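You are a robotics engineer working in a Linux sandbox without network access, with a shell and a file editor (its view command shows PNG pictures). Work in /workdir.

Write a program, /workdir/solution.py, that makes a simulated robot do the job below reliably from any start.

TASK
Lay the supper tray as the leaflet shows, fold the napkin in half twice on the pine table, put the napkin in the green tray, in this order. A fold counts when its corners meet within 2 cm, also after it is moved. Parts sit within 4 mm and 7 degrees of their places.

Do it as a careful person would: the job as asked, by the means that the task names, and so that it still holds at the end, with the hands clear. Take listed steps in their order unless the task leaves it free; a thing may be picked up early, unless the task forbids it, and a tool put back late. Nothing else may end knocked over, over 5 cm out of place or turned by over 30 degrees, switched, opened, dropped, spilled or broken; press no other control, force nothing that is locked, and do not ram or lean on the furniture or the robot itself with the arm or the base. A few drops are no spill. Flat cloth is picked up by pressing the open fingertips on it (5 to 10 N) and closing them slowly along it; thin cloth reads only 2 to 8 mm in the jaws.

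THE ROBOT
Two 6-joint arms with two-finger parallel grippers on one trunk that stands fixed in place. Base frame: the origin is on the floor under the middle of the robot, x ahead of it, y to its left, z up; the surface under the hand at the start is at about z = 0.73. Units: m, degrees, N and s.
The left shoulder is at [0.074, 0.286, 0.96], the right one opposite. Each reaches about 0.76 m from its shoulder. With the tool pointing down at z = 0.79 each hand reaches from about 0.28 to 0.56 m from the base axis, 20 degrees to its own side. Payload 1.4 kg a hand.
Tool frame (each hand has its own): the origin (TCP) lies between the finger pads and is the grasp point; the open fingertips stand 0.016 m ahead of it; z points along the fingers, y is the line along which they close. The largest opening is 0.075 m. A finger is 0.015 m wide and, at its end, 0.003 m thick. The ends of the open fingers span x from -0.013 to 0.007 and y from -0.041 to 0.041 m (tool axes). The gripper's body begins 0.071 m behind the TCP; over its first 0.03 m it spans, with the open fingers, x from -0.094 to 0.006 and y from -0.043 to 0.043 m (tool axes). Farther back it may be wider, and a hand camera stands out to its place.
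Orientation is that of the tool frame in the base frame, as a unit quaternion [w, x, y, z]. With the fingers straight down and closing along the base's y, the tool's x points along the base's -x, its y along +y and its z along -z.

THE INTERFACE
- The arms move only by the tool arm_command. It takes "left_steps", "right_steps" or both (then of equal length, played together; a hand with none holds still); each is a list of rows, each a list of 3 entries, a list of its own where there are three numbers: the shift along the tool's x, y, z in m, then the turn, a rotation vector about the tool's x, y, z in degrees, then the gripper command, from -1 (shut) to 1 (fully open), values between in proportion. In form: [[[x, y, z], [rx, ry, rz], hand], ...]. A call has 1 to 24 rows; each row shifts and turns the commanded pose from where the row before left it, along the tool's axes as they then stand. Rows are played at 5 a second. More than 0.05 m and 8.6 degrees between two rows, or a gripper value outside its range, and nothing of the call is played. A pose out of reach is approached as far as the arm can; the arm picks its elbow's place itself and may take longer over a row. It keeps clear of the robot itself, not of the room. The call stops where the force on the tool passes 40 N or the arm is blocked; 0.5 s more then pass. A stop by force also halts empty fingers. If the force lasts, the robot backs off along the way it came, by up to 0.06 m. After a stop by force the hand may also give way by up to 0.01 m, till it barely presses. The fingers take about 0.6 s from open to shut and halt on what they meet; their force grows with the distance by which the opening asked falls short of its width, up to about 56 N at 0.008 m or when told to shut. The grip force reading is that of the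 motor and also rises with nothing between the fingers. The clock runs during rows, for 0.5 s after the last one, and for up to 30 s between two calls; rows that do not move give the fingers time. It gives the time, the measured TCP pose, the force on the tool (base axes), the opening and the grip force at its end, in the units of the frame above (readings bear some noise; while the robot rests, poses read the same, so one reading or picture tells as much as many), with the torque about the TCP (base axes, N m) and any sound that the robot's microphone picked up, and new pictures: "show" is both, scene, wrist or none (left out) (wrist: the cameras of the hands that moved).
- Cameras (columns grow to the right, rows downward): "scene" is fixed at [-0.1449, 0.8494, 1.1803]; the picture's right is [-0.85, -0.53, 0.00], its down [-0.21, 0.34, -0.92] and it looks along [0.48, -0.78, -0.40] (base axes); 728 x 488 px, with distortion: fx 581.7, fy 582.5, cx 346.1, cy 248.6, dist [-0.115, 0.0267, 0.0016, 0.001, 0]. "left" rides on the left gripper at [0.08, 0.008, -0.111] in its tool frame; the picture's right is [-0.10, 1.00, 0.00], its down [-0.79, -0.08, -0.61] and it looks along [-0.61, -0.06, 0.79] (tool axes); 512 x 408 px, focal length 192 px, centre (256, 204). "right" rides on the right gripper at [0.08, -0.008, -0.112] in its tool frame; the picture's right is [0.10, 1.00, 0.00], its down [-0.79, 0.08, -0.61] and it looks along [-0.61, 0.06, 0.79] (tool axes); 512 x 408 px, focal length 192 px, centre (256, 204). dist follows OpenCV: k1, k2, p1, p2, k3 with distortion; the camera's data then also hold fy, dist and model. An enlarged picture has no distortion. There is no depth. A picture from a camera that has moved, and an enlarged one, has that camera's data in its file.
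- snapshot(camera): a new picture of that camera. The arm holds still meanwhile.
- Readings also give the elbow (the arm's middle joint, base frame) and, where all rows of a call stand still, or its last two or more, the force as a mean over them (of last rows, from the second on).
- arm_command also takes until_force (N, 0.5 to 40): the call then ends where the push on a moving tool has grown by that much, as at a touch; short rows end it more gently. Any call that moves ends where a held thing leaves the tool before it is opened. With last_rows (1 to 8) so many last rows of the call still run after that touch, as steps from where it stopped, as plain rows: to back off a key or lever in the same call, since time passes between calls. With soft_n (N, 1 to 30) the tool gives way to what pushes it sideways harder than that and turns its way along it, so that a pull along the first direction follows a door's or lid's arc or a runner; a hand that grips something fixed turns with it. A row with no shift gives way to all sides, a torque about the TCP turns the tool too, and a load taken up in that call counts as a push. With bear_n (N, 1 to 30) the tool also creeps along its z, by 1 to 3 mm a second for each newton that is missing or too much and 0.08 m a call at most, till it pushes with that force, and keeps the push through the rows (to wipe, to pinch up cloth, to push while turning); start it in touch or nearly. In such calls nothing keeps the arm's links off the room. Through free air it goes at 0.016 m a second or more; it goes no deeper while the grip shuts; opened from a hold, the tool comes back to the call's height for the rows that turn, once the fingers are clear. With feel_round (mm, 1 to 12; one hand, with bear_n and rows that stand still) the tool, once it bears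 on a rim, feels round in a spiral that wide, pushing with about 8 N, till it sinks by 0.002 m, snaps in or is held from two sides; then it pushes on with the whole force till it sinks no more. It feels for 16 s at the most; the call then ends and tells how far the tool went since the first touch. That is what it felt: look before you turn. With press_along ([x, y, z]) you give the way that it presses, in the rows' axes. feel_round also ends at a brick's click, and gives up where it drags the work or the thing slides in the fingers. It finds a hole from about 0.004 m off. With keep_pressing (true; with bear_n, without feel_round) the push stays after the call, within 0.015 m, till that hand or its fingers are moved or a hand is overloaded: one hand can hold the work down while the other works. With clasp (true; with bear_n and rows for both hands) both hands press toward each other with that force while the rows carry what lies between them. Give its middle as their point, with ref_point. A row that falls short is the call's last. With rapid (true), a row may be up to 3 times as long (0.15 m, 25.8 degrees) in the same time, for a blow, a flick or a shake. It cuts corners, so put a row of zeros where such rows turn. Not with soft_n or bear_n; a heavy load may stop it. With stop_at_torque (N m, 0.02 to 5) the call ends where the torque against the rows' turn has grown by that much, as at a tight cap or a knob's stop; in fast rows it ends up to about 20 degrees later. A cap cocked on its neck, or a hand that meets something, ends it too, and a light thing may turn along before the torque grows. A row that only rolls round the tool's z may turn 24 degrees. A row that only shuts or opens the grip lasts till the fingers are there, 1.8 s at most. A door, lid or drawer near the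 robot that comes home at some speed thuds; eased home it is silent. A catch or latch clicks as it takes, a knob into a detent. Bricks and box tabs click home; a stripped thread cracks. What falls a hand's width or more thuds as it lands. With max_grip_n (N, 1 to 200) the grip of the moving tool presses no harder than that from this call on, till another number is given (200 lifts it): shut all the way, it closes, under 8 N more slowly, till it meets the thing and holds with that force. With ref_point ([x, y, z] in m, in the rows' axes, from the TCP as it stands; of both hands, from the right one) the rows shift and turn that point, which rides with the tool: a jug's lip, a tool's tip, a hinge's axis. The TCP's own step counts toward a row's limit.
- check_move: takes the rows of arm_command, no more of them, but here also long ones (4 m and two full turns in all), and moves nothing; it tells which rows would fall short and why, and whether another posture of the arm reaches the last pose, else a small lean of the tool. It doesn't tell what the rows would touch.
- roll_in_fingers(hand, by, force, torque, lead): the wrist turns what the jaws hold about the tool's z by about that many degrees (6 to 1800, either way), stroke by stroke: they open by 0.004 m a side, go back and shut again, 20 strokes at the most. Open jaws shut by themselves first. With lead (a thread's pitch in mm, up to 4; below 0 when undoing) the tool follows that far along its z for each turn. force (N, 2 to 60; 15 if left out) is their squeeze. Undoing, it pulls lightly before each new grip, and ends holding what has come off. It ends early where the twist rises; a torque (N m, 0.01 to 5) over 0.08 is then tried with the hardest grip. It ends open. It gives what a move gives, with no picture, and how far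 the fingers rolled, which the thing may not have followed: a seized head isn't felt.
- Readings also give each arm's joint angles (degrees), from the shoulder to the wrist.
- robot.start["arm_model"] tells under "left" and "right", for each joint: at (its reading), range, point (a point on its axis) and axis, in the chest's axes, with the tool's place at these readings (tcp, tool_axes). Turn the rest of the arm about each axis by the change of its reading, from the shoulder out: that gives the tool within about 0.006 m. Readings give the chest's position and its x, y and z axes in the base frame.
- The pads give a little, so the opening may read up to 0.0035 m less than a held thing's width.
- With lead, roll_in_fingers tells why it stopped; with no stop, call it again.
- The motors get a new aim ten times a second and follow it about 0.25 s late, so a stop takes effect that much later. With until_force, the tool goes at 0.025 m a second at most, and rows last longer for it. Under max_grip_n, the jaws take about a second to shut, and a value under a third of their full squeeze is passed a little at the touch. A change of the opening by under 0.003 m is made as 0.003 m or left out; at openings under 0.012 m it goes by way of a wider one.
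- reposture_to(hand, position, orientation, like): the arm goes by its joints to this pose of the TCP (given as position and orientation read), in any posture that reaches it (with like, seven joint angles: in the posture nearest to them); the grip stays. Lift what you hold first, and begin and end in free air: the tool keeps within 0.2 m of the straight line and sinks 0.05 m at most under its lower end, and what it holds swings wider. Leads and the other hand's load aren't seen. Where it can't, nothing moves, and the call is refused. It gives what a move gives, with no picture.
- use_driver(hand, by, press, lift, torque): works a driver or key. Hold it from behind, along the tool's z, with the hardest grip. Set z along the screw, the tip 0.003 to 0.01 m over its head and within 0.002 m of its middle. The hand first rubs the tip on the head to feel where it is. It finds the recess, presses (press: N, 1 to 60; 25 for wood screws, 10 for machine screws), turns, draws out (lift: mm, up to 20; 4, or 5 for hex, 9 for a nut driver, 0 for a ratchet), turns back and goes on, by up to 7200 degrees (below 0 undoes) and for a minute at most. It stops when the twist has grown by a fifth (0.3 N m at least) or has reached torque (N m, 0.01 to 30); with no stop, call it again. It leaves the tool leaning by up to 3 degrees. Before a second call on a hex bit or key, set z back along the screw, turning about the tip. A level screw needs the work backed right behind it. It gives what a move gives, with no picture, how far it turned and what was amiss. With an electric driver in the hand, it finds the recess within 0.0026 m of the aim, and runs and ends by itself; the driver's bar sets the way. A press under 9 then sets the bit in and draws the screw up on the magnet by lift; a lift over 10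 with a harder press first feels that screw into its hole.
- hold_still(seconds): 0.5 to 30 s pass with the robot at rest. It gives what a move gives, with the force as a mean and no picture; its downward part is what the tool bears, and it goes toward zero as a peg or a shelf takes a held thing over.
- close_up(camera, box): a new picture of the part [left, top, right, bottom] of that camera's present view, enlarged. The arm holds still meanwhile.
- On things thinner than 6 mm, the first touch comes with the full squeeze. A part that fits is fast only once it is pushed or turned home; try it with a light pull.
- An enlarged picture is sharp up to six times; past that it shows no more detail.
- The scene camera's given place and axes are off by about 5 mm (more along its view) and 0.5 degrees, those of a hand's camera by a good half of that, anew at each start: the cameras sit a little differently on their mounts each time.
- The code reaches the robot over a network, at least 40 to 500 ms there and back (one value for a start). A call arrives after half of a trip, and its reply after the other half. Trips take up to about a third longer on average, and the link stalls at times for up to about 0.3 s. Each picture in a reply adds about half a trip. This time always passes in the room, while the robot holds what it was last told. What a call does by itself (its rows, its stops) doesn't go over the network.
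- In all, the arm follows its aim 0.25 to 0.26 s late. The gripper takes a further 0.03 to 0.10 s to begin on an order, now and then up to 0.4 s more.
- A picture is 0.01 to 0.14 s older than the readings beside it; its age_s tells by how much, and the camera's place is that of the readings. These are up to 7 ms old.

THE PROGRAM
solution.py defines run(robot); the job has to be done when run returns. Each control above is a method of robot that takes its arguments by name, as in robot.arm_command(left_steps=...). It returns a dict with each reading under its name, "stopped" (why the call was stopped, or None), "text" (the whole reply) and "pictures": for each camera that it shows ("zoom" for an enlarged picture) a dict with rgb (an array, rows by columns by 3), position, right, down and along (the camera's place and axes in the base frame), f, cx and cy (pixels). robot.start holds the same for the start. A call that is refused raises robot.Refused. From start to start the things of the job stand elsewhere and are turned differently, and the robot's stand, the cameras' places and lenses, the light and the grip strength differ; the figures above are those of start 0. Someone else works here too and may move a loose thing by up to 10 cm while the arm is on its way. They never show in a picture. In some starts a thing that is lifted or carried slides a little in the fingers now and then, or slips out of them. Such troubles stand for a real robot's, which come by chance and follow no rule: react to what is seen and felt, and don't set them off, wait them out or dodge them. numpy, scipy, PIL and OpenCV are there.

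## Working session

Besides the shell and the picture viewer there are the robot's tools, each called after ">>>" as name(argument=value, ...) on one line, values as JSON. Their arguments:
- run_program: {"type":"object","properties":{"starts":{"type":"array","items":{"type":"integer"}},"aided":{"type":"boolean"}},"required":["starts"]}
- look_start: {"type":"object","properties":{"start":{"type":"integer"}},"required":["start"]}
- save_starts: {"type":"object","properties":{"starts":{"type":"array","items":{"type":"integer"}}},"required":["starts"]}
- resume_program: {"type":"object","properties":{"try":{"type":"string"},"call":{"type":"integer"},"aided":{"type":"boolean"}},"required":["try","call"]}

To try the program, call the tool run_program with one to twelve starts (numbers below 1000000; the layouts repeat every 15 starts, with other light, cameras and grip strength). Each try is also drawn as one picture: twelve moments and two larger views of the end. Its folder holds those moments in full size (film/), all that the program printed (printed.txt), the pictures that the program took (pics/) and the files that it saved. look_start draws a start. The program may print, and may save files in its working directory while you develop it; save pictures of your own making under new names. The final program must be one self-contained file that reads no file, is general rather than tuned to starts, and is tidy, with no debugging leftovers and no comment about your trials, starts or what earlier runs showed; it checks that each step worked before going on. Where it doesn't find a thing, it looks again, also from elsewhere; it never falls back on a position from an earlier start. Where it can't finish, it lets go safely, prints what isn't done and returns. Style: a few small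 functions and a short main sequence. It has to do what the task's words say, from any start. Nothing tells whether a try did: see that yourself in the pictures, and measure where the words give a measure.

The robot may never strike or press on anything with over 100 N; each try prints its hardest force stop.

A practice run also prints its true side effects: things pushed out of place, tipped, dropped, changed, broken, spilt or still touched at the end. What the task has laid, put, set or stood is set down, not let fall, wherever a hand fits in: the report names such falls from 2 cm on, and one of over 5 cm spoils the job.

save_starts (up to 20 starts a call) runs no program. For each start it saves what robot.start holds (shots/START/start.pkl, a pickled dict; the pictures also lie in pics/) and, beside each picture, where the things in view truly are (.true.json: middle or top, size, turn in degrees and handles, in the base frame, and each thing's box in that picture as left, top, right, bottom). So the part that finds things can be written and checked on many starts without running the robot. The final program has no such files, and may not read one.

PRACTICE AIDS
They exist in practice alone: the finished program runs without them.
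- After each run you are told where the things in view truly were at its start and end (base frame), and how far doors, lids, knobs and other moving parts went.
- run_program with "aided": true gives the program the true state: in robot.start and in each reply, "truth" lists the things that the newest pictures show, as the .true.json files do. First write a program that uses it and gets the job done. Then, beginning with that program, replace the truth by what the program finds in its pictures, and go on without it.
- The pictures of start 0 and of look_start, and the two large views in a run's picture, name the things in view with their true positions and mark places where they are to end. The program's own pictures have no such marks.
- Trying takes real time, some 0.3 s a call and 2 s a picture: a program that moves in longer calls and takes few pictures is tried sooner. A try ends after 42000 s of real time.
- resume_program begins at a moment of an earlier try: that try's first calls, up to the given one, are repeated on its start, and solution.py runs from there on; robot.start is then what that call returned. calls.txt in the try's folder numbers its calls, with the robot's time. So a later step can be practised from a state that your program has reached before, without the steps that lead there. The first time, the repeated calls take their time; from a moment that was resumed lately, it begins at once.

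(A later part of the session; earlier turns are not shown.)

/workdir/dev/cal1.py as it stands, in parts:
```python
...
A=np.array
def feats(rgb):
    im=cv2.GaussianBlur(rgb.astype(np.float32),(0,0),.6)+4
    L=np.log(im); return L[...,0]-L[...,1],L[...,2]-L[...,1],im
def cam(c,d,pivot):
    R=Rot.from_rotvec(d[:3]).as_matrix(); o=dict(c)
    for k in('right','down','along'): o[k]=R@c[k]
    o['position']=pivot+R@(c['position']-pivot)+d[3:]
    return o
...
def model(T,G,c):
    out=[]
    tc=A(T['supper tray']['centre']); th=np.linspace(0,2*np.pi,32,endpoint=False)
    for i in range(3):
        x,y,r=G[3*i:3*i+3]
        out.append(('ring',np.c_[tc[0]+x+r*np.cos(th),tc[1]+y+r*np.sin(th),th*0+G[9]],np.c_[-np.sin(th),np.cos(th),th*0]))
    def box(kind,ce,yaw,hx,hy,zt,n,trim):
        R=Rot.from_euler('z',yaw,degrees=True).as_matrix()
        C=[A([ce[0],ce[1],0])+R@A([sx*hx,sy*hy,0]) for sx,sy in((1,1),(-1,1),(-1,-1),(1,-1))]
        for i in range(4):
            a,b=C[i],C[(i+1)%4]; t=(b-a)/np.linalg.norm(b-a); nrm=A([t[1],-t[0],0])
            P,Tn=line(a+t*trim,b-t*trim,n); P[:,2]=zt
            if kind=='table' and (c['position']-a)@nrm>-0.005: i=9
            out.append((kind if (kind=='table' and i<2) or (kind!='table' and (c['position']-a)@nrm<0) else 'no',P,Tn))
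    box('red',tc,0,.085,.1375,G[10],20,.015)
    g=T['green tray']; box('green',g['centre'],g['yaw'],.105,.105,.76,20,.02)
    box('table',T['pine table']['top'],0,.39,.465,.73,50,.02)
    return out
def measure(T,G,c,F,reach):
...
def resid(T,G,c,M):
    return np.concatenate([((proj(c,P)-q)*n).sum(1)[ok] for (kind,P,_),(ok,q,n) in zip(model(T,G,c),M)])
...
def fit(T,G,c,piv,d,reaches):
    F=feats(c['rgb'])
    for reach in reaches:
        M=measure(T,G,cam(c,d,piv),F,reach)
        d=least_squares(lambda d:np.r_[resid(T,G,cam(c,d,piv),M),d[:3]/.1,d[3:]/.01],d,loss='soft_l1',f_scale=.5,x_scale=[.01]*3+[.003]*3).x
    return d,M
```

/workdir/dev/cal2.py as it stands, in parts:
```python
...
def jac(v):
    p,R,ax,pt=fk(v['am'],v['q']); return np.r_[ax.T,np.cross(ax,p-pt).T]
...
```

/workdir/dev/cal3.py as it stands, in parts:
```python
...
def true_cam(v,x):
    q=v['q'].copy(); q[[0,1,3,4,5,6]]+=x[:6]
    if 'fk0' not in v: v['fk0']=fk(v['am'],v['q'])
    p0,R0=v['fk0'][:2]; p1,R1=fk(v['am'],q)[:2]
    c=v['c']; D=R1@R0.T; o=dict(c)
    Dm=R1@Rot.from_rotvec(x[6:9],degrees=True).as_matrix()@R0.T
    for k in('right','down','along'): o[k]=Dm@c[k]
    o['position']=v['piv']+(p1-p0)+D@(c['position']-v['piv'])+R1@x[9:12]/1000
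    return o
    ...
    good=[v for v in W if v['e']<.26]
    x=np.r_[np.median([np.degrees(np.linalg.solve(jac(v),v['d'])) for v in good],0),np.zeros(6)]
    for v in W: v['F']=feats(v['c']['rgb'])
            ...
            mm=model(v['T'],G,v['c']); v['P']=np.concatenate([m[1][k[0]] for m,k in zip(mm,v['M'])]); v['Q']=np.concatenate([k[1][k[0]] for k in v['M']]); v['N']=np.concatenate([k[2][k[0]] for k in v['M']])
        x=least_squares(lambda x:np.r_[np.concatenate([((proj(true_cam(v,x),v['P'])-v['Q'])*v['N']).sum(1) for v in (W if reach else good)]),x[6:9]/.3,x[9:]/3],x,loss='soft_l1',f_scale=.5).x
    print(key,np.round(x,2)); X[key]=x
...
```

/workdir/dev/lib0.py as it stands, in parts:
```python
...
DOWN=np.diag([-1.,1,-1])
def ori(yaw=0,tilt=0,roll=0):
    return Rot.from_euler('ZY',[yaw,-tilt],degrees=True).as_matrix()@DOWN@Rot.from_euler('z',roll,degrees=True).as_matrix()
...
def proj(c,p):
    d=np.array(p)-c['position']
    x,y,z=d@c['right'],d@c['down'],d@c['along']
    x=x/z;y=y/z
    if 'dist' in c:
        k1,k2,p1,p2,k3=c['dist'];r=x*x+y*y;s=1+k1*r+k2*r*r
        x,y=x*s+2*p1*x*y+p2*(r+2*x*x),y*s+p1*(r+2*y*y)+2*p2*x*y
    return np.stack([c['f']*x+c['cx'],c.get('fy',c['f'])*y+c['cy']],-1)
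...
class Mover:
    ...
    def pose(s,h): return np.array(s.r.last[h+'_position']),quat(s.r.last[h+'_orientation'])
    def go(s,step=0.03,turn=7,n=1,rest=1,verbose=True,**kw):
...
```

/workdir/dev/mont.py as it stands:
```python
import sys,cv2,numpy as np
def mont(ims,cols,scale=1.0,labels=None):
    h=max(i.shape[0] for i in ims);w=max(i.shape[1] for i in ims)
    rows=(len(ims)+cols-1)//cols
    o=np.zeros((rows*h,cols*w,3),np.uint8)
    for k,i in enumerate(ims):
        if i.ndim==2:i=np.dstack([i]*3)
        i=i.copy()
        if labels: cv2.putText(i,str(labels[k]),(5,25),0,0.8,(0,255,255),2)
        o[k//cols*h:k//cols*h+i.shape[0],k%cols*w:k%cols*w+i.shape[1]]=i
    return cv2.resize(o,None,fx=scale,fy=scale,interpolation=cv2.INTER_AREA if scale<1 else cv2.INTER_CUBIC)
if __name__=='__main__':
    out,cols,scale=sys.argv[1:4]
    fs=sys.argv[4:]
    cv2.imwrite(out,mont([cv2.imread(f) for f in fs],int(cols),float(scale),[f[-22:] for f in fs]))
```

View /workdir/dev/m1.jpg

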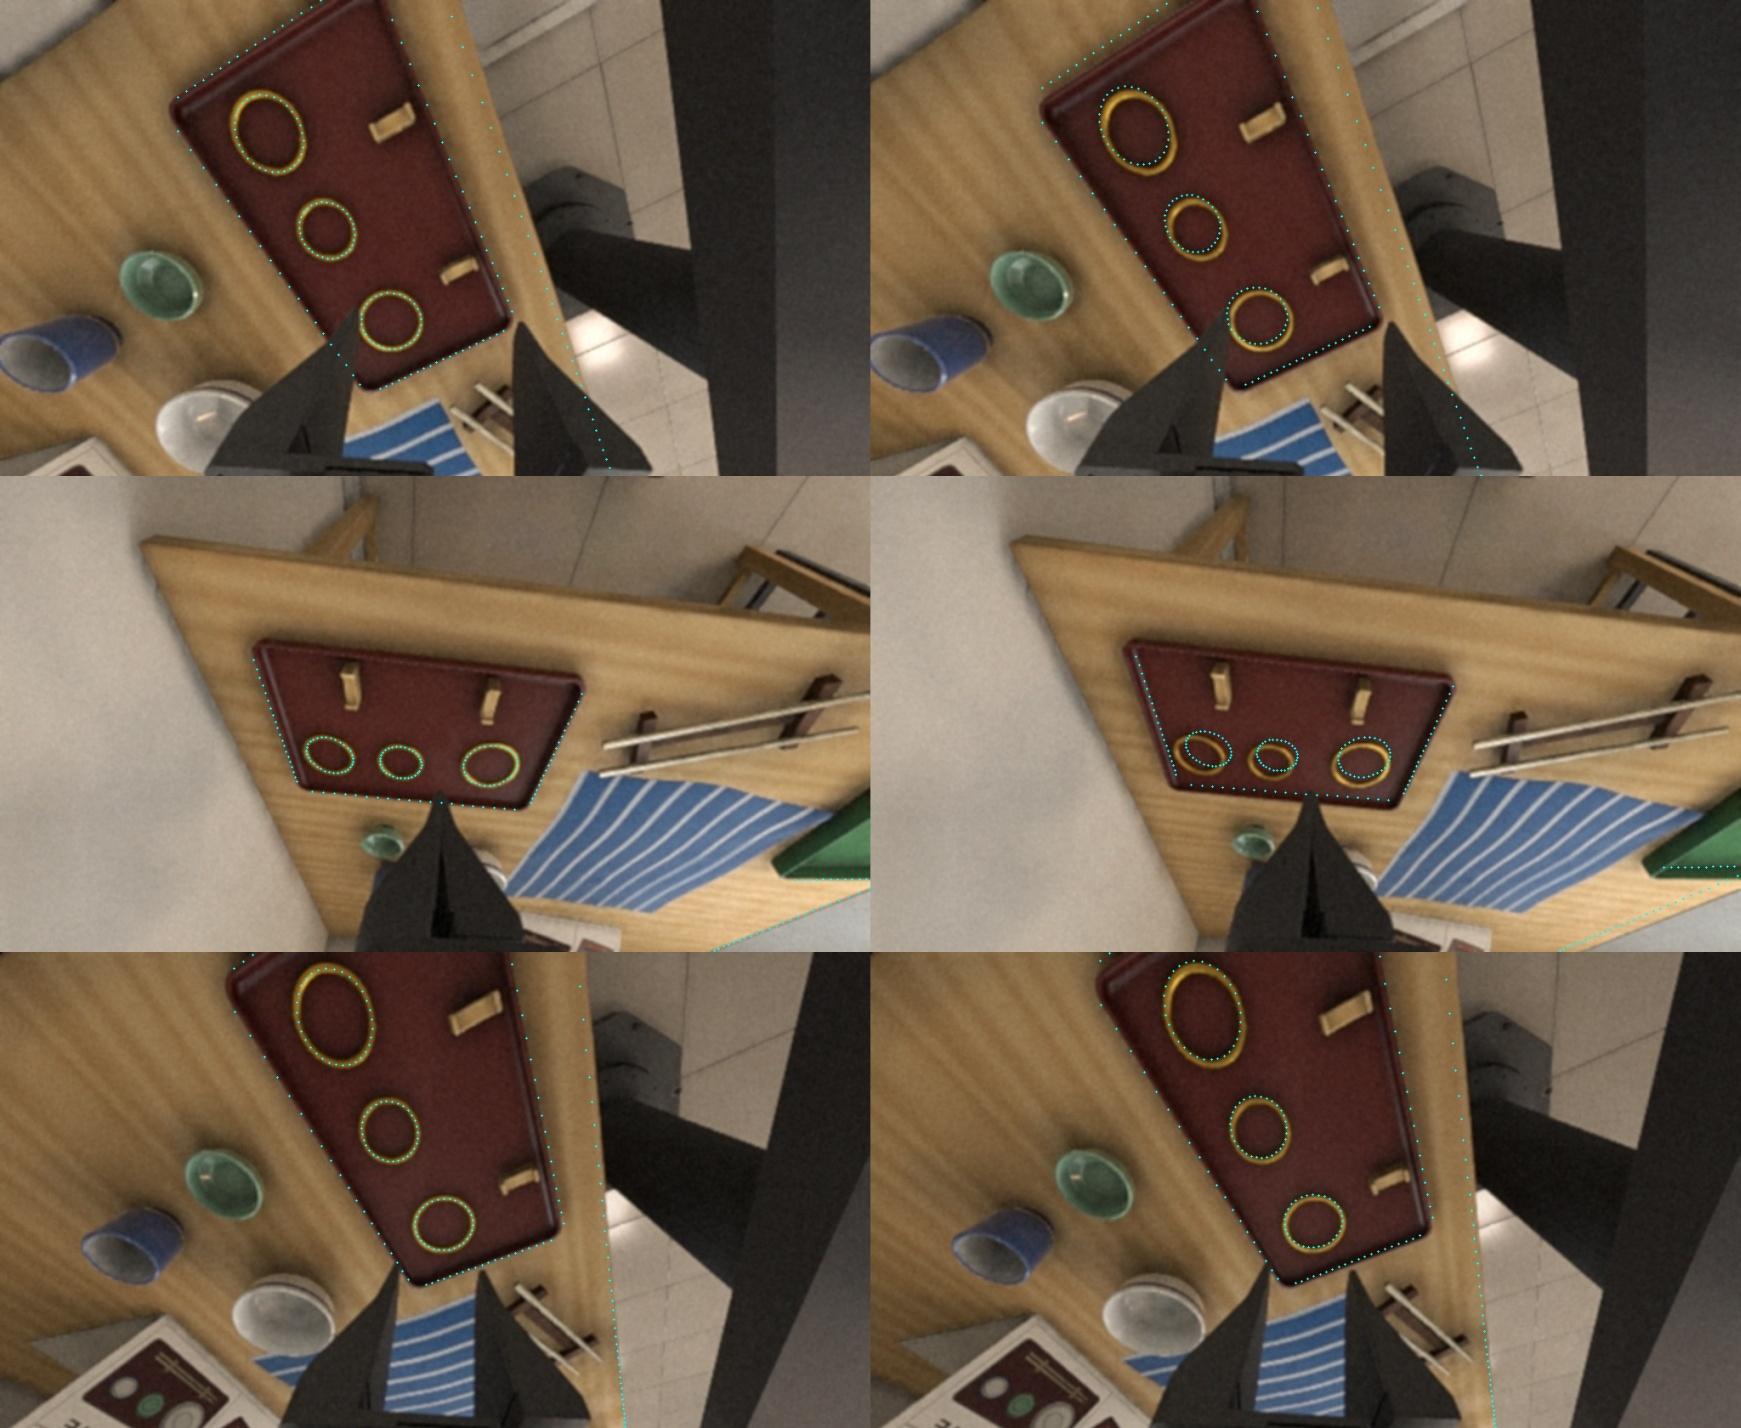

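```bash
cd /workdir; sed -i "s/^    box('table'/    #box('table'/" dev/cal1.py; python3 dev/cal2.py runs/003_start4 runs/003_start5 | cut -c1-85 | head -32; python3 dev/cal3.py
```

```text
[ 0.0226  0.0785  0.0285  0.0298 -0.0173  0.0225  0.0293 -0.0928  0.0243
  0.738   0.7408]
[ 0.0226  0.0786  0.0286  0.0299 -0.0173  0.0225  0.0295 -0.093   0.0244
  0.7378  0.7409]
[ 0.0226  0.0787  0.0286  0.03   -0.0174  0.0226  0.0296 -0.0932  0.0244
  0.7376  0.741 ]
t4 0 [-2.9  5.   1.8] [ -5 -10   3] 164 0.01 dq [-0.5  3.7 -4.4  6.4  1.4 -2.2] fk 0.
t4 3 [-1.   5.6  1.9] [-7 -5  4] 129 0.17 dq [-0.   3.5 -3.3  5.4  1.  -1.9] fk 0.5
t4 24 [-1.3  5.2  1.8] [-5 -9  4] 157 0.24 dq [-0.7  3.1 -4.   6.2  1.1 -2.5] fk 0.4
t4 25 [-2.3  5.2  1.8] [  3 -13   6] 178 0.11 dq [-1.6  4.4 -5.8  6.7  1.4 -3.3] fk 0
t4 26 [-1.   5.3  2. ] [-7 -5  2] 191 0.15 dq [-0.1  3.6 -4.9  6.7  1.  -2.2] fk 0.5
t4 27 [-0.9  6.   1.8] [-11  -1  -8] 165 0.12 dq [ 0.4  3.6 -1.6  3.9  0.9 -1.8] fk 0
t4 28 [-3.1  5.3  1.5] [-5 -4 -5] 132 0.22 dq [ 0.4  4.4 -3.3  4.5  1.  -1.3] fk 0.0
t4 29 [0.3 5.3 2.1] [-8  3  5] 161 0.06 dq [ 0.8  2.8 -4.5  7.   0.8 -1.2] fk 0.3
t4 30 [-1.6  6.2  1.3] [-11  -2  -9] 142 0.23 dq [ 0.7  4.1 -1.9  3.9  1.4 -1.3] fk 0
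t4 31 [-0.4  5.9  1.7] [-11   5  -4] 156 0.22 dq [ 1.2  2.7 -2.7  5.7  1.4 -0.9] fk 0
t4 32 [-2.8  6.1  1.3] [-9 -2 -7] 136 0.21 dq [ 0.7  4.1 -3.3  5.5  1.1 -0.9] fk 0.3
t4 33 [-2.2  5.9  1.8] [-7  2 -4] 126 0.01 dq [ 1.5  4.8 -3.7  5.   0.9 -0.3] fk 0.3
t4 34 [0.2 5.8 2. ] [-10   5   1] 148 0.02 dq [ 1.1  3.  -3.6  6.3  0.8 -1. ] fk 0.2
t4 35 [-1.1  5.2  1.7] [-4 -9 -2] 152 0.24 dq [-1.   4.1 -4.4  5.9  1.  -2.9] fk 0.2
t4 36 [-0.8  6.   1.9] [-12   1  -8] 148 0.25 dq [ 0.6  3.  -2.7  5.5  0.8 -1.6] fk 0
t4 37 [-1.1  5.   1.8] [ 2 -8  1] 151 0.13 dq [-1.   4.4 -4.4  4.8  1.1 -2.7] fk 0.2
t4 38 [-0.6  4.8  2. ] [-2 -6 -1] 148 0.24 dq [-0.3  3.9 -5.5  6.5  1.  -2.3] fk 0.2
t4 39 [-1.3  4.9  1.6] [ -1 -11   3] 153 0.23 dq [-1.2  3.6 -5.3  6.7  1.  -2.8] fk 0
t4 40 [0.2 5.4 2.1] [-5 -1  7] 173 0.2 dq [ 0.3  4.1 -6.4  7.7  0.7 -1.8] fk 0.4
t4 41 [-0.3  5.4  1.9] [-9 -1 -3] 175 0.16 dq [ 0.4  3.2 -1.9  4.2  0.9 -1.6] fk 0.2
t4 42 [-1.1  5.   1.6] [ -1 -10  -1] 156 0.04 dq [-1.1  4.4 -5.2  6.2  0.9 -2.8] fk 0
t4 43 [-0.7  5.3  2.1] [-4 -5  3] 199 0.17 dq [-0.1  3.7 -4.7  6.2  1.  -2.2] fk 0.6
t4 44 [-3.8  5.7  1.4] [-7 -6 -7] 129 0.21 dq [ 0.1  4.3 -2.8  4.5  1.2 -1.5] fk 0.2
t4 45 [-0.1  3.9  1.8] [ 1 -3 -5] 141 0.26 dq [-0.1  4.3 -3.9  4.   0.8 -1.9] fk 0.4
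t4 46 [0.3 5.9 2.1] [-10   4   1] 121 0.22 dq [ 1.   3.2 -3.4  6.   0.6 -1.1] fk 0.3
t4 47 [-0.3  5.2  1.7] [-1 -8 -1] 171 0.14 dq [-0.7  4.8 -6.1  6.7  0.7 -2.4] fk 0.5
('runs/003_start4', 'left') [ 0.14  0.27 -0.11  0.9   1.53 -0.19 -1.63  0.69  0.1  -0.41 -4.6  -5.07]
 std [0.63 1.27 0.47 3.29 2.47 2.34 0.44 0.07] max [ 1.48  4.01  1.94  8.77  8.54 10.72  1.81  0.27] e [1.   0.12]
('runs/003_start4', 'right') [ 2.42  1.18 -2.98  5.49  1.58  0.57  0.03 -0.57 -0.06 15.56 -9.88  7.08]
 std [0.81 0.9  0.44 5.14 4.99 3.78 0.49 0.18] max [ 2.72  4.21  1.08 20.33 12.8   9.94  1.99  0.76] e [1.37 0.27]
('runs/003_start5', 'left') [-0.76 -0.1   0.92 -2.19 -1.53  1.69  0.02 -0.44 -0.01 -2.58 -0.15 -3.52]
 std [0.48 0.43 0.51 2.26 1.45 1.78 0.48 0.08] max [1.14 2.01 1.84 9.01 3.97 5.84 2.02 0.25] e [0.96 0.1 ]
('runs/003_start5', 'right') [ 1.09  0.68 -0.29 -0.32  1.17 -4.44 -0.43  0.04  0.01 -2.21 -2.38  3.74]
 std [0.15 0.31 0.17 1.57 0.91 0.65 0.29 0.07] max [0.38 1.11 0.62 3.25 1.96 2.46 1.53 0.26] e [0.57 0.18]
```

```bash
cd /workdir; cat > dev/cal4.py <<'E'
from cal2 import *
V,G=pickle.load(open('dev/cal1.pkl','rb'))
def true_cam(v,x):
    if 'J' not in v: v['J']=jac(v)
    J=v['J']; D=Rot.from_rotvec(J[:3]@np.radians(x[:6])).as_matrix(); dp=J[3:]@np.radians(x[6:12])+x[18:21]/1000
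    c=v['c']; R0=v['R']; R1=D@R0; o=dict(c)
    Dm=R1@Rot.from_rotvec(x[12:15],degrees=True).as_matrix()@R0.T
    for k in('right','down','along'): o[k]=Dm@c[k]
    o['position']=v['piv']+dp+D@(c['position']-v['piv'])+R1@x[15:18]/1000
    return o
X={}
sig=np.r_[[5]*6,[5]*6,[.3]*3,[3]*3,[float(sys.argv[1])]*3]
np.set_printoptions(linewidth=200,suppress=True)
for key in sorted({(v['run'],v['h']) for v in V}):
    W=[v for v in V if (v['run'],v['h'])==key]
    good=[v for v in W if v['e']<.26]
    a=np.median([np.degrees(np.linalg.solve(jac(v),v['d'])) for v in good],0); x=np.r_[a,a,np.zeros(9)]
    for v in W: v['F']=feats(v['c']['rgb'])
    for reach in (None,5,3,2,2):
        if reach:
            for v in W: v['M']=measure(v['T'],G,true_cam(v,x),v['F'],reach)
        for v in W:
            mm=model(v['T'],G,v['c']); v['P']=np.concatenate([m[1][k[0]] for m,k in zip(mm,v['M'])]); v['Q']=np.concatenate([k[1][k[0]] for k in v['M']]); v['N']=np.concatenate([k[2][k[0]] for k in v['M']])
        x=least_squares(lambda x:np.r_[np.concatenate([((proj(true_cam(v,x),v['P'])-v['Q'])*v['N']).sum(1) for v in (W if reach else good)]),x/sig],x,loss='soft_l1',f_scale=.5).x
    print(key,np.round(x,2)); X[key]=x
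    out=[]
    for v in W:
        c=true_cam(v,x); e0=np.median(abs(resid(v['T'],G,c,v['M'])))
        d,M=fit(v['T'],G,c,v['piv'],np.zeros(6),(2,2)); e=np.median(abs(resid(v['T'],G,cam(c,d,v['piv']),M)))
        out.append(np.r_[np.degrees(d[:3]),d[3:]*1000,e0,e]); v['c2']=c; v['d2']=d; del v['F']
    out=A(out); print(' std',np.round(out.std(0),2),'max',np.round(abs(out).max(0),2),'e',np.round(out[:,6:].mean(0),2))
pickle.dump((V,G,X),open('dev/cal3.pkl','wb'))
E
python3 dev/cal4.py 0.1 & python3 dev/cal4.py 100 > dev/o.txt; wait; cat dev/o.txt
```

```text
('runs/003_start4', 'left') [ 0.99  1.15  1.15  1.15  2.44  0.62  0.58  0.62  0.48  2.21  1.81  2.44 -0.77 -0.24 -0.01  2.43  1.29 -7.77 15.18 -1.65  0.06]
 std [0.26 0.47 0.23 1.73 1.26 1.1  0.18 0.08] max [0.77 1.37 0.49 5.63 3.21 4.27 0.99 0.25] e [0.5  0.12]
('runs/003_start4', 'right') [ -0.13   2.     2.     1.99   0.85  -2.01  -0.02  -0.02   1.27   5.89   0.31   8.14   0.12   0.14  -0.05   8.08 -10.75  -8.03  32.87   1.49  -3.6 ]
 std [0.15 0.28 0.19 0.89 0.71 1.03 0.11 0.07] max [0.33 1.39 0.39 3.43 1.75 2.23 0.51 0.25] e [0.34 0.16]
('runs/003_start5', 'left') [ 0.04 -0.69 -0.69 -0.69 -2.22  2.41 -0.43  0.85  0.18 -1.44 -2.58 -2.26 -0.69  0.09  0.   -4.95 -5.64 -0.44 -1.72  6.58  6.38]
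 std [0.28 0.38 0.29 1.55 1.08 1.65 0.27 0.08] max [0.73 1.69 0.74 8.14 2.87 7.57 1.39 0.24] e [0.63 0.09]
('runs/003_start5', 'right') [ 0.17  0.05  0.05  0.05  1.02 -5.19  0.37  0.69 -0.62  1.17  1.91 -3.02 -0.24  0.09  0.13 -2.95 -2.24  1.83  4.44  6.2  -3.81]
 std [0.12 0.2  0.17 0.64 0.59 0.82 0.17 0.06] max [0.28 0.84 0.34 2.45 1.2  2.36 0.75 0.27] e [0.37 0.2 ]
('runs/003_start4', 'left') [ 0.89  1.16  1.15  1.15  2.41  0.45  0.6   0.85  0.6   2.35  1.98  2.65 -0.72 -0.15 -0.04  2.1   1.7  -6.04 16.89 -2.4   3.63]
 std [0.24 0.45 0.23 1.8  1.07 1.1  0.21 0.07] max [0.69 1.44 0.57 6.07 3.07 4.16 1.   0.24] e [0.49 0.1 ]
('runs/003_start4', 'right') [ -0.25   1.98   1.97   1.97   0.83  -2.11  -0.15  -0.12   1.12   6.27   0.42   8.29   0.15   0.13  -0.04   8.02 -10.69  -8.21  33.38   2.4   -5.13]
 std [0.16 0.27 0.2  0.73 0.77 1.11 0.11 0.08] max [0.37 1.3  0.44 3.13 2.11 2.43 0.52 0.25] e [0.33 0.16]
('runs/003_start5', 'left') [ 0.14 -0.64 -0.64 -0.64 -2.13  2.5  -0.22  0.89  0.77 -2.53 -3.09  1.64 -0.61  0.01 -0.01 -4.37 -2.07  1.77 -2.31  9.   11.27]
 std [0.29 0.36 0.29 1.48 1.14 1.58 0.24 0.08] max [0.72 1.73 0.76 8.8  2.73 7.21 1.23 0.25] e [0.58 0.1 ]
('runs/003_start5', 'right') [ 0.1   0.03  0.03  0.03  1.01 -5.23  0.29  0.64 -0.74  1.46  2.01 -2.87 -0.22  0.08  0.13 -2.96 -2.23  1.57  4.72  6.91 -5.  ]
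 std [0.12 0.2  0.16 0.61 0.6  0.88 0.15 0.08] max [0.28 0.72 0.34 2.22 1.22 2.52 0.75 0.27] e [0.35 0.18]
```

```bash
cd /workdir; sed -e 's/+R1@x\[9:12\]\/1000/+R1@x[9:12]\/1000+x[12:15]\/1000/' -e 's/np.zeros(6)\]$/np.zeros(9)]/' -e 's/x\[9:\]\/3\]/x[9:12]\/3,x[12:]\/50]/' dev/cal3.py > dev/cal5.py; sed -i '2i np.set_printoptions(linewidth=200,suppress=True)' dev/cal5.py; python3 dev/cal5.py
```

```text
('runs/003_start4', 'left') [ 0.68  0.88  0.56  2.11  2.38  0.38 -0.7  -0.16  0.01  2.35 -0.07 -5.99 15.97 -3.08  3.24]
 std [0.23 0.45 0.23 1.8  1.17 1.08 0.21 0.08] max [0.73 1.45 0.45 6.4  3.44 3.71 1.   0.25] e [0.51 0.11]
('runs/003_start4', 'right') [-0.13 -0.34  1.69  4.92  0.92 -1.91  0.26  0.    0.    8.61 -1.96 -7.13 31.82  3.43 -4.22]
 std [0.16 0.27 0.19 0.79 0.87 0.89 0.16 0.08] max [0.41 1.64 0.53 3.63 1.91 2.28 0.76 0.25] e [0.39 0.15]
('runs/003_start5', 'left') [-0.2   0.51  1.21 -3.6  -2.29  2.3  -0.82 -0.17  0.03 -3.02 -2.78  2.77 -4.42  7.57 11.46]
 std [0.34 0.51 0.3  1.7  1.15 1.26 0.28 0.07] max [0.86 1.92 0.78 7.91 3.4  6.07 1.25 0.24] e [0.6 0.1]
('runs/003_start5', 'right') [ 0.15  0.11  0.03  0.13  1.25 -5.03 -0.38 -0.17  0.03 -1.57 -1.63  1.95  3.61  6.24 -4.03]
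 std [0.17 0.29 0.17 0.96 0.9  0.68 0.21 0.08] max [0.44 1.1  0.39 3.09 2.24 2.43 0.99 0.28] e [0.42 0.19]
```

```bash
cd /workdir
cat > dev/e2.py <<'E'
import sys
def main(r,m):
    sys.stdout=open('out.txt','w',buffering=1)
    A=np.array; H=('left','right')
    def nap():
        t=[t for t in r.last['truth'] if t['name']=='napkin']
        if t: print('  napkin',t[0]['own_corners'],t[0]['top_z'],t[0]['lies_open']); return A(t[0]['own_corners'])
    sc=r.start['pictures']['scene']
    def zoom(p,w):
        u=proj(sc,p); h=w*sc['f']/np.linalg.norm(p-sc['position'])
        r.close_up(camera='scene',box=[int(u[0]-h),int(u[1]-h*.67),int(u[0]+h),int(u[1]+h*.67)]); nap()
    def tips():
        r.close_up(camera='left',box=[176,120,336,248])
    C=nap(); ce=C.mean(0)
    lay=int(round(ce[0]*100)); yaw={53:90,49:0,46:45}[lay]
    pick=lambda sx,sy:C[np.argmax((C-ce)@A([sx,sy,0]))]
    near={'left':pick(-1,1),'right':pick(-1,-1)}; far={'left':pick(1,1),'right':pick(1,-1)}; sg={'left':1,'right':-1}
    R={h:ori(-sg[h]*yaw) for h in H}
    P={h:near[h]+A([.025,-sg[h]*.025,0]) for h in H}
    g=.04/.0375-1
    m.go(**{h:(P[h]+[0,0,.1],R[h],g) for h in H})
    m.go(**{h:(P[h]+[0,0,.032],R[h],g) for h in H},step=.015); tips()
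    z=lambda g:[[0,0,0],[0,0,0],float(g)]
    x=r.arm_command(left_steps=[z(g)]*12,right_steps=[z(g)]*12,bear_n=6); print(x['text']); tips()
    rows=[z(g)]*4+[z(v) for v in np.linspace(g,-1,10)]+[z(-1)]*2
    x=r.arm_command(left_steps=rows,right_steps=rows,bear_n=6); print(x['text']); tips(); zoom(P['left'],.08)
    for h in H: m.cmd[h]=m.pose(h); m.g[h]=-1
    m.go(**{h:(P[h]+[.02,0,.07],R[h]) for h in H},step=.01); tips(); zoom(P['left']+[0,0,.04],.12)
    for h in H: m.cmd[h]=m.pose(h)
    m.go(**{h:(P[h]+[.03,0,.22],R[h]) for h in H},step=.015); zoom(ce+[-.1,0,.08],.3)
    m.go(**{h:(P[h]+[-.01,0,.19],R[h]) for h in H},step=.015); zoom(ce+[-.1,0,.08],.3)
    C=nap(); low=C[C[:,2]<.76]; far={'left':low[np.argmax(low[:,1])],'right':low[np.argmin(low[:,1])]}
    Q={h:far[h]+A([-.02,-sg[h]*.025,0]) for h in H}
    R2={h:ori(0,20)@DOWN.T@R[h] for h in H}
    m.go(**{h:(Q[h]+[-.14,0,.16],R[h]) for h in H},step=.015)
    m.go(**{h:(Q[h]+[-.06,0,.10],R2[h]) for h in H},step=.015); zoom(ce+[0,0,.05],.25)
    m.go(**{h:(Q[h]+[0,0,.035],R2[h]) for h in H},step=.015); zoom(ce+[.05,0,.02],.25); tips()
    m.go(**{h:(Q[h]+[0,0,.035],R2[h],g) for h in H},n=4); tips()
    m.go(**{h:(Q[h]+[-.02,0,.13],R2[h],g) for h in H},step=.015); zoom(ce+[.05,0,.0],.22)
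    m.go(**{h:(Q[h]+[-.1,0,.16],ori(0,0),1) for h in H},show='wrist'); nap()
E
cat dev/lib0.py dev/e2.py > solution.py
```

```text
(no output)
```

>>> run_program(starts=[15,23,26], aided=true)

```text
start 15: the program ran to its end; ended at 56 s after 26 calls; force stops 0; side effects: none; picture: runs/004_start15/film.png
truly, at the start (base frame, m): rice bowl middle [0.555, -0.229, 0.757], turned 175.0 degrees; relish dish middle [0.62, -0.396, 0.743], turned 120.0 degrees; tea cup middle [0.498, -0.352, 0.759], turned 41.0 degrees; long chopstick middle [0.271, 0.068, 0.747], turned 75.0 degrees; long chopstick middle [0.308, 0.058, 0.747], turned 75.0 degrees; napkin middle [0.53, 0.02, 0.73], its own corners [[0.693, -0.151, 0.731], [0.698, 0.172, 0.731], [0.376, 0.184, 0.731], [0.37, -0.138, 0.731]], 100% lying open; pine table top [0.598, -0.01, 0.73], turned 90.0 degrees; basket top [0.486, 0.309, 0.735], turned -77.0 degrees; chopstick stand middle [0.29, 0.063, 0.736], turned -105.0 degrees; supper tray middle [0.333, -0.285, 0.742], turned -90.0 degrees; green tray middle [0.486, 0.309, 0.745], turned -77.0 degrees
truly, at the end (base frame, m): rice bowl middle [0.555, -0.229, 0.757], turned 175.0 degrees; relish dish middle [0.62, -0.396, 0.743], turned 120.0 degrees; tea cup middle [0.498, -0.352, 0.759], turned 41.0 degrees; long chopstick middle [0.271, 0.068, 0.747], turned 75.0 degrees; long chopstick middle [0.308, 0.058, 0.747], turned 75.0 degrees; napkin middle [0.536, 0.02, 0.731], its own corners [[0.693, -0.151, 0.731], [0.698, 0.172, 0.731], [0.394, 0.182, 0.731], [0.392, -0.138, 0.731]], 99% lying open; pine table top [0.598, -0.01, 0.73], turned 90.0 degrees; basket top [0.486, 0.309, 0.735], turned -77.0 degrees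; chopstick stand middle [0.29, 0.063, 0.736], turned -105.0 degrees; supper tray leaflet middle [0.827, -0.09, 0.863], turned -89.0 degrees; green tray middle [0.486, 0.309, 0.745], turned -77.0 degrees; supper tray middle [0.333, -0.285, 0.742], turned -90.0 degrees

start 23: the program ran to its end; ended at 39 s after 26 calls; force stops 0; side effects: none; picture: runs/004_start23/film.png
truly, at the start (base frame, m): rice bowl middle [0.533, -0.195, 0.757], turned -135.0 degrees; relish dish middle [0.445, -0.322, 0.743], turned 145.0 degrees; tea cup middle [0.55, -0.338, 0.759], turned -26.0 degrees; long chopstick middle [0.235, 0.055, 0.747], turned 88.0 degrees; long chopstick middle [0.273, 0.053, 0.747], turned 88.0 degrees; napkin middle [0.487, 0.024, 0.731], its own corners [[0.653, -0.145, 0.731], [0.654, 0.178, 0.731], [0.331, 0.186, 0.731], [0.33, -0.137, 0.731]], 100% lying open; pine table top [0.548, -0.01, 0.73], turned 90.0 degrees; basket top [0.354, 0.319, 0.735], turned -100.0 degrees; supper tray middle [0.283, -0.285, 0.742], turned -90.0 degrees; chopstick stand middle [0.254, 0.054, 0.736], turned -92.0 degrees; green tray middle [0.354, 0.319, 0.745], turned -100.0 degrees
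truly, at the end (base frame, m): rice bowl middle [0.533, -0.195, 0.757], turned -135.0 degrees; relish dish middle [0.445, -0.322, 0.743], turned 145.0 degrees; tea cup middle [0.55, -0.338, 0.759], turned -26.0 degrees; long chopstick middle [0.235, 0.055, 0.747], turned 88.0 degrees; long chopstick middle [0.273, 0.053, 0.747], turned 88.0 degrees; napkin middle [0.485, 0.032, 0.731], its own corners [[0.643, -0.143, 0.731], [0.656, 0.18, 0.731], [0.334, 0.197, 0.731], [0.326, -0.122, 0.731]], 100% lying open; pine table top [0.548, -0.01, 0.73], turned 90.0 degrees; basket top [0.354, 0.319, 0.735], turned -100.0 degrees; chopstick stand middle [0.254, 0.054, 0.736], turned -92.0 degrees; supper tray leaflet middle [0.761, -0.09, 0.863], turned -81.0 degrees; green tray middle [0.354, 0.319, 0.745], turned -100.0 degrees; supper tray middle [0.283, -0.285, 0.742], turned -90.0 degrees

start 26: the program ran to its end; ended at 35 s after 26 calls; force stops 0; side effects: none; picture: runs/004_start26/film.png
truly, at the start (base frame, m): rice bowl middle [0.57, -0.18, 0.757], turned -69.0 degrees; relish dish middle [0.514, -0.416, 0.743], turned 4.0 degrees; tea cup middle [0.516, -0.33, 0.759], turned -162.0 degrees; long chopstick middle [0.223, 0.01, 0.747], turned 101.0 degrees; long chopstick middle [0.26, 0.017, 0.747], turned 101.0 degrees; napkin middle [0.452, 0.048, 0.73], its own corners [[0.608, -0.129, 0.731], [0.627, 0.193, 0.731], [0.305, 0.218, 0.731], [0.286, -0.104, 0.731]], 100% lying open; pine table top [0.548, -0.01, 0.73], turned 90.0 degrees; basket top [0.296, 0.334, 0.735], turned -92.0 degrees; supper tray middle [0.283, -0.285, 0.742], turned -90.0 degrees; chopstick stand middle [0.242, 0.013, 0.736], turned -79.0 degrees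; green tray middle [0.296, 0.334, 0.745], turned -92.0 degrees
truly, at the end (base frame, m): rice bowl middle [0.57, -0.18, 0.757], turned -69.0 degrees; relish dish middle [0.514, -0.416, 0.743], turned 4.0 degrees; tea cup middle [0.516, -0.33, 0.759], turned -162.0 degrees; long chopstick middle [0.223, 0.01, 0.747], turned 101.0 degrees; long chopstick middle [0.26, 0.017, 0.747], turned 101.0 degrees; napkin middle [0.448, 0.047, 0.731], its own corners [[0.597, -0.133, 0.731], [0.624, 0.189, 0.731], [0.302, 0.216, 0.731], [0.285, -0.099, 0.731]], 100% lying open; pine table top [0.548, -0.01, 0.73], turned 90.0 degrees; basket top [0.296, 0.334, 0.735], turned -92.0 degrees; chopstick stand middle [0.242, 0.013, 0.736], turned -79.0 degrees; green tray middle [0.296, 0.334, 0.745], turned -92.0 degrees; supper tray middle [0.283, -0.285, 0.742], turned -90.0 degrees; supper tray leaflet middle [0.816, -0.092, 0.863], turned -92.0 degrees
```

```bash
cd /workdir; for s in 15 23; do echo == $s; grep -v -E "chest|elbow|joint|torque|orient" runs/004_start$s/out.txt | head -48 | cut -c1-220; done; cat > dev/show.py <<'E'
import sys,pickle,cv2
from mont import mont
# show.py run cols scale idx...   (idx = call numbers, or a:b range)
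log=pickle.load(open('runs/'+sys.argv[1]+'/log.pkl','rb')); ims=[];lab=[]
idx=[]
for a in sys.argv[4:]: idx+=list(range(*map(int,a.split(':')))) if ':' in a else [int(a)]
for i in idx:
    if i>=len(log): break
    for c,p in (log[i][2].get('pictures') or {}).items():
        im=p['rgb']
        if im.ndim==1: im=cv2.imdecode(im,1)
        im=im[...,::-1]
        if im.shape[1]>512: im=cv2.resize(im,None,fx=512/im.shape[1],fy=512/im.shape[1],interpolation=cv2.INTER_AREA)
        ims.append(im);lab.append(f'{i}{c[0]}')
cv2.imwrite('dev/m1.jpg',mont(ims,int(sys.argv[2]),float(sys.argv[3]),lab))
E
python3 dev/show.py 004_start15 4 .8 1:14
```

```text
== 15
  napkin [[0.693, -0.151, 0.731], [0.698, 0.172, 0.731], [0.376, 0.184, 0.731], [0.37, -0.138, 0.731]] 0.733 1.0
1 t=3.5 l [0.401 0.159 0.831] err [ 0.3 -1.4  2. ] [-0.1 -0.2  0.2] F [1.2, -0.1, 0.2] o 0.0399 0.2
1 t=3.5 r [ 0.395 -0.113  0.831] err [ 1.4 -2.   2.7] [ 0.1 -0.2 -0.4] F [0.2, 0.2, 1.1] o 0.0395 0.1
2 t=5.6 l [0.401 0.159 0.763] err [-0.1 -1.2  2.7] [-0.1 -0.2  0.2] F [0.3, -0.5, 0.5] o 0.0399 0.0
2 t=5.6 r [ 0.395 -0.113  0.763] err [ 1.  -0.6  3.6] [ 0.1 -0.1 -0.2] F [-0.6, -0.4, 1.2] o 0.0395 0.2
t: 9.3
left_position: [0.4015, 0.1579, 0.7469]
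left_force: [-0.8, -0.6, 6.8]
left_mean force: [-0.85, 0.2, 3.53]
left_opening: 0.0399
left_grip_force: 0.0
right_position: [0.3966, -0.1132, 0.7485]
right_force: [-1.1, -1.0, 6.9]
right_mean force: [-0.42, -0.42, 3.49]
right_opening: 0.0395
right_grip_force: 0.1
t: 29.2
left_position: [0.4032, 0.1585, 0.7462]
left_force: [-1.5, 0.2, 7.9]
left_mean force: [-1.48, -0.17, 7.36]
left_opening: 0.0
left_grip_force: 43.5
right_position: [0.4004, -0.1133, 0.7479]
right_force: [-0.1, -0.7, 7.6]
right_mean force: [-0.7, 0.1, 7.4]
right_opening: 0.0
right_grip_force: 43.1
  napkin [[0.693, -0.151, 0.731], [0.698, 0.172, 0.731], [0.395, 0.183, 0.731], [0.395, -0.138, 0.731]] 0.747 0.98
9 t=32.5 l [0.421 0.159 0.801] err [ -3.4   1.4 -18. ] [ 0.2  0.6 -0.3] F [0.9, -1.5, 1.0] o 0.0 43.2
9 t=32.5 r [ 0.415 -0.113  0.801] err [ -4.8  -2.7 -19.8] [0.  1.1 0.2] F [0.8, 1.0, -1.0] o 0.0 43.4
  napkin [[0.693, -0.151, 0.731], [0.698, 0.172, 0.731], [0.394, 0.182, 0.731], [0.392, -0.138, 0.731]] 0.748 0.99
12 t=36.8 l [0.431 0.159 0.951] err [0.7 1.3 3.1] [-0.1  0.1  0.2] F [-1.3, 0.1, -0.1] o 0.0 43.3
12 t=36.8 r [ 0.425 -0.113  0.951] err [1.8 2.  4.7] [ 0.6 -0.1  0.2] F [-0.9, -0.6, -0.7] o 0.0 42.8
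  napkin [[0.693, -0.151, 0.731], [0.698, 0.172, 0.731], [0.394, 0.182, 0.731], [0.392, -0.138, 0.731]] 0.748 0.99
14 t=39.1 l [0.391 0.159 0.921] err [1.8 3.  3.8] [-0.   0.3 -0. ] F [1.0, 0.7, 0.3] o 0.0 43.3
14 t=39.1 r [ 0.385 -0.113  0.921] err [ 1.7 -0.6  2.2] [0.1 0.6 0.2] F [1.4, 0.1, 0.7] o 0.0 42.9
  napkin [[0.693, -0.151, 0.731], [0.698, 0.172, 0.731], [0.394, 0.182, 0.731], [0.392, -0.138, 0.731]] 0.748 0.99
  napkin [[0.693, -0.151, 0.731], [0.698, 0.172, 0.731], [0.394, 0.182, 0.731], [0.392, -0.138, 0.731]] 0.748 0.99
16 t=42.4 l [0.234 0.157 0.891] err [17.2  1.2  6.8] [-0.3  0.2 -0. ] F [1.6, -0.5, 1.3] o 0.0 43.5
16 t=42.4 r [ 0.533 -0.126  0.891] err [-24.2   5.   14.1] [ 0.8 -0.8  0. ] F [2.9, 1.9, 1.3] o 0.0 43.2
17 t=44.8 l [0.314 0.157 0.831] err [14.6 -2.3  8.4] [-0.9 -0.1  0.1] F [-2.0, 1.2, 0.0] o 0.0 43.2
17 t=44.8 r [ 0.613 -0.126  0.831] err [-26.7   5.8  10.5] [ 0.8 -0.   0.1] F [-2.4, -1.7, -0.1] o 0.0 42.8
  napkin [[0.693, -0.151, 0.731], [0.698, 0.172, 0.731], [0.394, 0.182, 0.731], [0.392, -0.138, 0.731]] 0.748 0.99
19 t=47.1 l [0.374 0.157 0.766] err [ 3.9  0.2 17.7] [-0.2 -0.   0.2] F [-1.1, 0.4, 0.7] o 0.0 42.8
19 t=47.1 r [ 0.673 -0.126  0.766] err [-39.4   5.9  41. ] [ 1.  -1.9  0. ] F [-1.5, 0.5, -0.1] o 0.0 43.3
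  napkin [[0.693, -0.151, 0.731], [0.698, 0.172, 0.731], [0.394, 0.182, 0.731], [0.392, -0.138, 0.731]] 0.748 0.99
22 t=50.7 l [0.374 0.157 0.766] err [ 5.8 -1.8 17.7] [-0.5 -0.2  0.2] F [0.1, -0.9, 0.3] o 0.0399 0.0
22 t=50.7 r [ 0.673 -0.126  0.766] err [-40.4   5.3  33. ] [ 0.8 -1.3 -0. ] F [-1.2, 0.8, 0.9] o 0.0399 0.1
== 23
  napkin [[0.653, -0.145, 0.731], [0.654, 0.178, 0.731], [0.331, 0.186, 0.731], [0.33, -0.137, 0.731]] 0.735 1.0
1 t=2.0 l [0.356 0.161 0.831] err [ 1.2 -0.5  2.6] [-0.1 -0.6 -0.1] F [-0.5, -0.3, 0.3] o 0.04 0.0
1 t=2.0 r [ 0.355 -0.112  0.831] err [-0.1 -1.8  2.3] [-0.1  0.2  0. ] F [-2.6, -1.2, -0.4] o 0.04 0.0
2 t=4.0 l [0.356 0.161 0.763] err [ 1.7 -1.2  1.7] [ 0.1 -0.3 -0.1] F [-0.7, 0.0, 0.6] o 0.04 0.1
2 t=4.0 r [ 0.355 -0.112  0.763] err [1.  1.3 2.1] [ 0.1 -0.2  0.1] F [0.9, 0.1, 0.3] o 0.04 0.1
t: 7.5
left_position: [0.3577, 0.1598, 0.7467]
left_force: [-0.9, 0.0, 5.5]
left_mean force: [-0.65, 0.19, 3.64]
left_opening: 0.04
left_grip_force: 0.0
right_position: [0.3562, -0.1107, 0.7483]
right_force: [-0.6, -0.8, 6.9]
right_mean force: [-0.53, -0.22, 3.57]
right_opening: 0.04
right_grip_force: 0.4
t: 13.5
left_position: [0.3586, 0.1561, 0.7461]
left_force: [0.0, -0.6, 8.0]
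left_mean force: [-0.66, -0.03, 7.14]
left_opening: 0.0
left_grip_force: 39.0
right_position: [0.3565, -0.1105, 0.7479]
right_force: [0.8, -1.9, 6.9]
right_mean force: [-0.6, -0.88, 7.21]
right_opening: 0.0
right_grip_force: 38.2
  napkin [[0.643, -0.143, 0.731], [0.656, 0.18, 0.731], [0.334, 0.196, 0.731], [0.332, -0.122, 0.731]] 0.741 1.0
9 t=16.3 l [0.376 0.161 0.801] err [ -4.2   2.5 -15.6] [1.1 0.5 0. ] F [-0.5, -0.1, 0.3] o 0.0 39.4
9 t=16.3 r [ 0.375 -0.112  0.801] err [ -1.3   0.3 -16.9] [-0.5  0.5 -0.1] F [0.7, 0.1, -1.3] o 0.0 38.4
  napkin [[0.643, -0.143, 0.731], [0.656, 0.18, 0.731], [0.334, 0.197, 0.731], [0.326, -0.122, 0.731]] 0.735 1.0
12 t=20.4 l [0.386 0.161 0.951] err [ 1.9  1.5 -1.3] [ 0.3 -0.6  0.3] F [-0.1, -0.5, 0.1] o 0.0 39.3
12 t=20.4 r [ 0.385 -0.112  0.951] err [-0.3  0.5 -0.4] [ 0.  -0.2 -0.2] F [-0.6, 0.1, -0.4] o 0.0 38.5
  napkin [[0.643, -0.143, 0.731], [0.656, 0.18, 0.731], [0.334, 0.197, 0.731], [0.326, -0.122, 0.731]] 0.735 1.0
14 t=22.5 l [0.346 0.161 0.921] err [0.9 3.8 2.5] [ 0.5 -0.2  0.1] F [0.8, 0.2, -0.1] o 0.0 39.4
14 t=22.5 r [ 0.345 -0.112  0.921] err [ 0.1 -2.6  1.6] [-0.2  0.3  0. ] F [1.1, 0.7, 0.3] o 0.0 38.4
  napkin [[0.643, -0.143, 0.731], [0.656, 0.18, 0.731], [0.334, 0.197, 0.731], [0.326, -0.122, 0.731]] 0.735 1.0
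  napkin [[0.643, -0.143, 0.731], [0.656, 0.18, 0.731], [0.334, 0.197, 0.731], [0.326, -0.122, 0.731]] 0.735 1.0
16 t=26.2 l [0.174 0.172 0.891] err [1.9 1.5 0.2] [ 0.2 -0.2  0.2] F [0.6, -0.6, -0.1] o 0.0 39.0
16 t=26.2 r [ 0.483 -0.118  0.891] err [-4.  -1.9  1.2] [-0.7  1.3 -0.3] F [2.8, 1.7, 2.3] o 0.0 38.6
17 t=28.6 l [0.254 0.172 0.831] err [ 2.6 -1.2  2.6] [-0.3 -0.5 -0.2] F [-0.1, 0.5, 0.3] o 0.0 39.4
17 t=28.6 r [ 0.563 -0.118  0.831] err [-0.3  2.2  7.6] [ 0.4 -0.4  0.2] F [3.4, 2.0, -0.3] o 0.0 38.5
  napkin [[0.643, -0.143, 0.731], [0.656, 0.18, 0.731], [0.334, 0.197, 0.731], [0.326, -0.122, 0.731]] 0.735 1.0
19 t=30.7 l [0.314 0.172 0.766] err [-7.   1.7 14. ] [ 0.3 -0.5  0.2] F [-0.3, 0.2, 0.9] o 0.0 39.6
19 t=30.7 r [ 0.623 -0.118  0.766] err [-22.2  -1.3  28. ] [-0.1 -0.1 -0. ] F [-0.1, 0.1, 0.1] o 0.0 38.2
  napkin [[0.643, -0.143, 0.731], [0.656, 0.18, 0.731], [0.334, 0.197, 0.731], [0.326, -0.122, 0.731]] 0.735 1.0
22 t=33.9 l [0.314 0.172 0.766] err [-5.3  0.1 14.1] [-0.  -1.   0.2] F [0.1, 0.4, 0.5] o 0.04 0.0
22 t=33.9 r [ 0.623 -0.118  0.766] err [-19.7  -0.6  28.3] [ 0.1 -0.9 -0.1] F [-1.9, 0.0, 1.3] o 0.04 0.2
```

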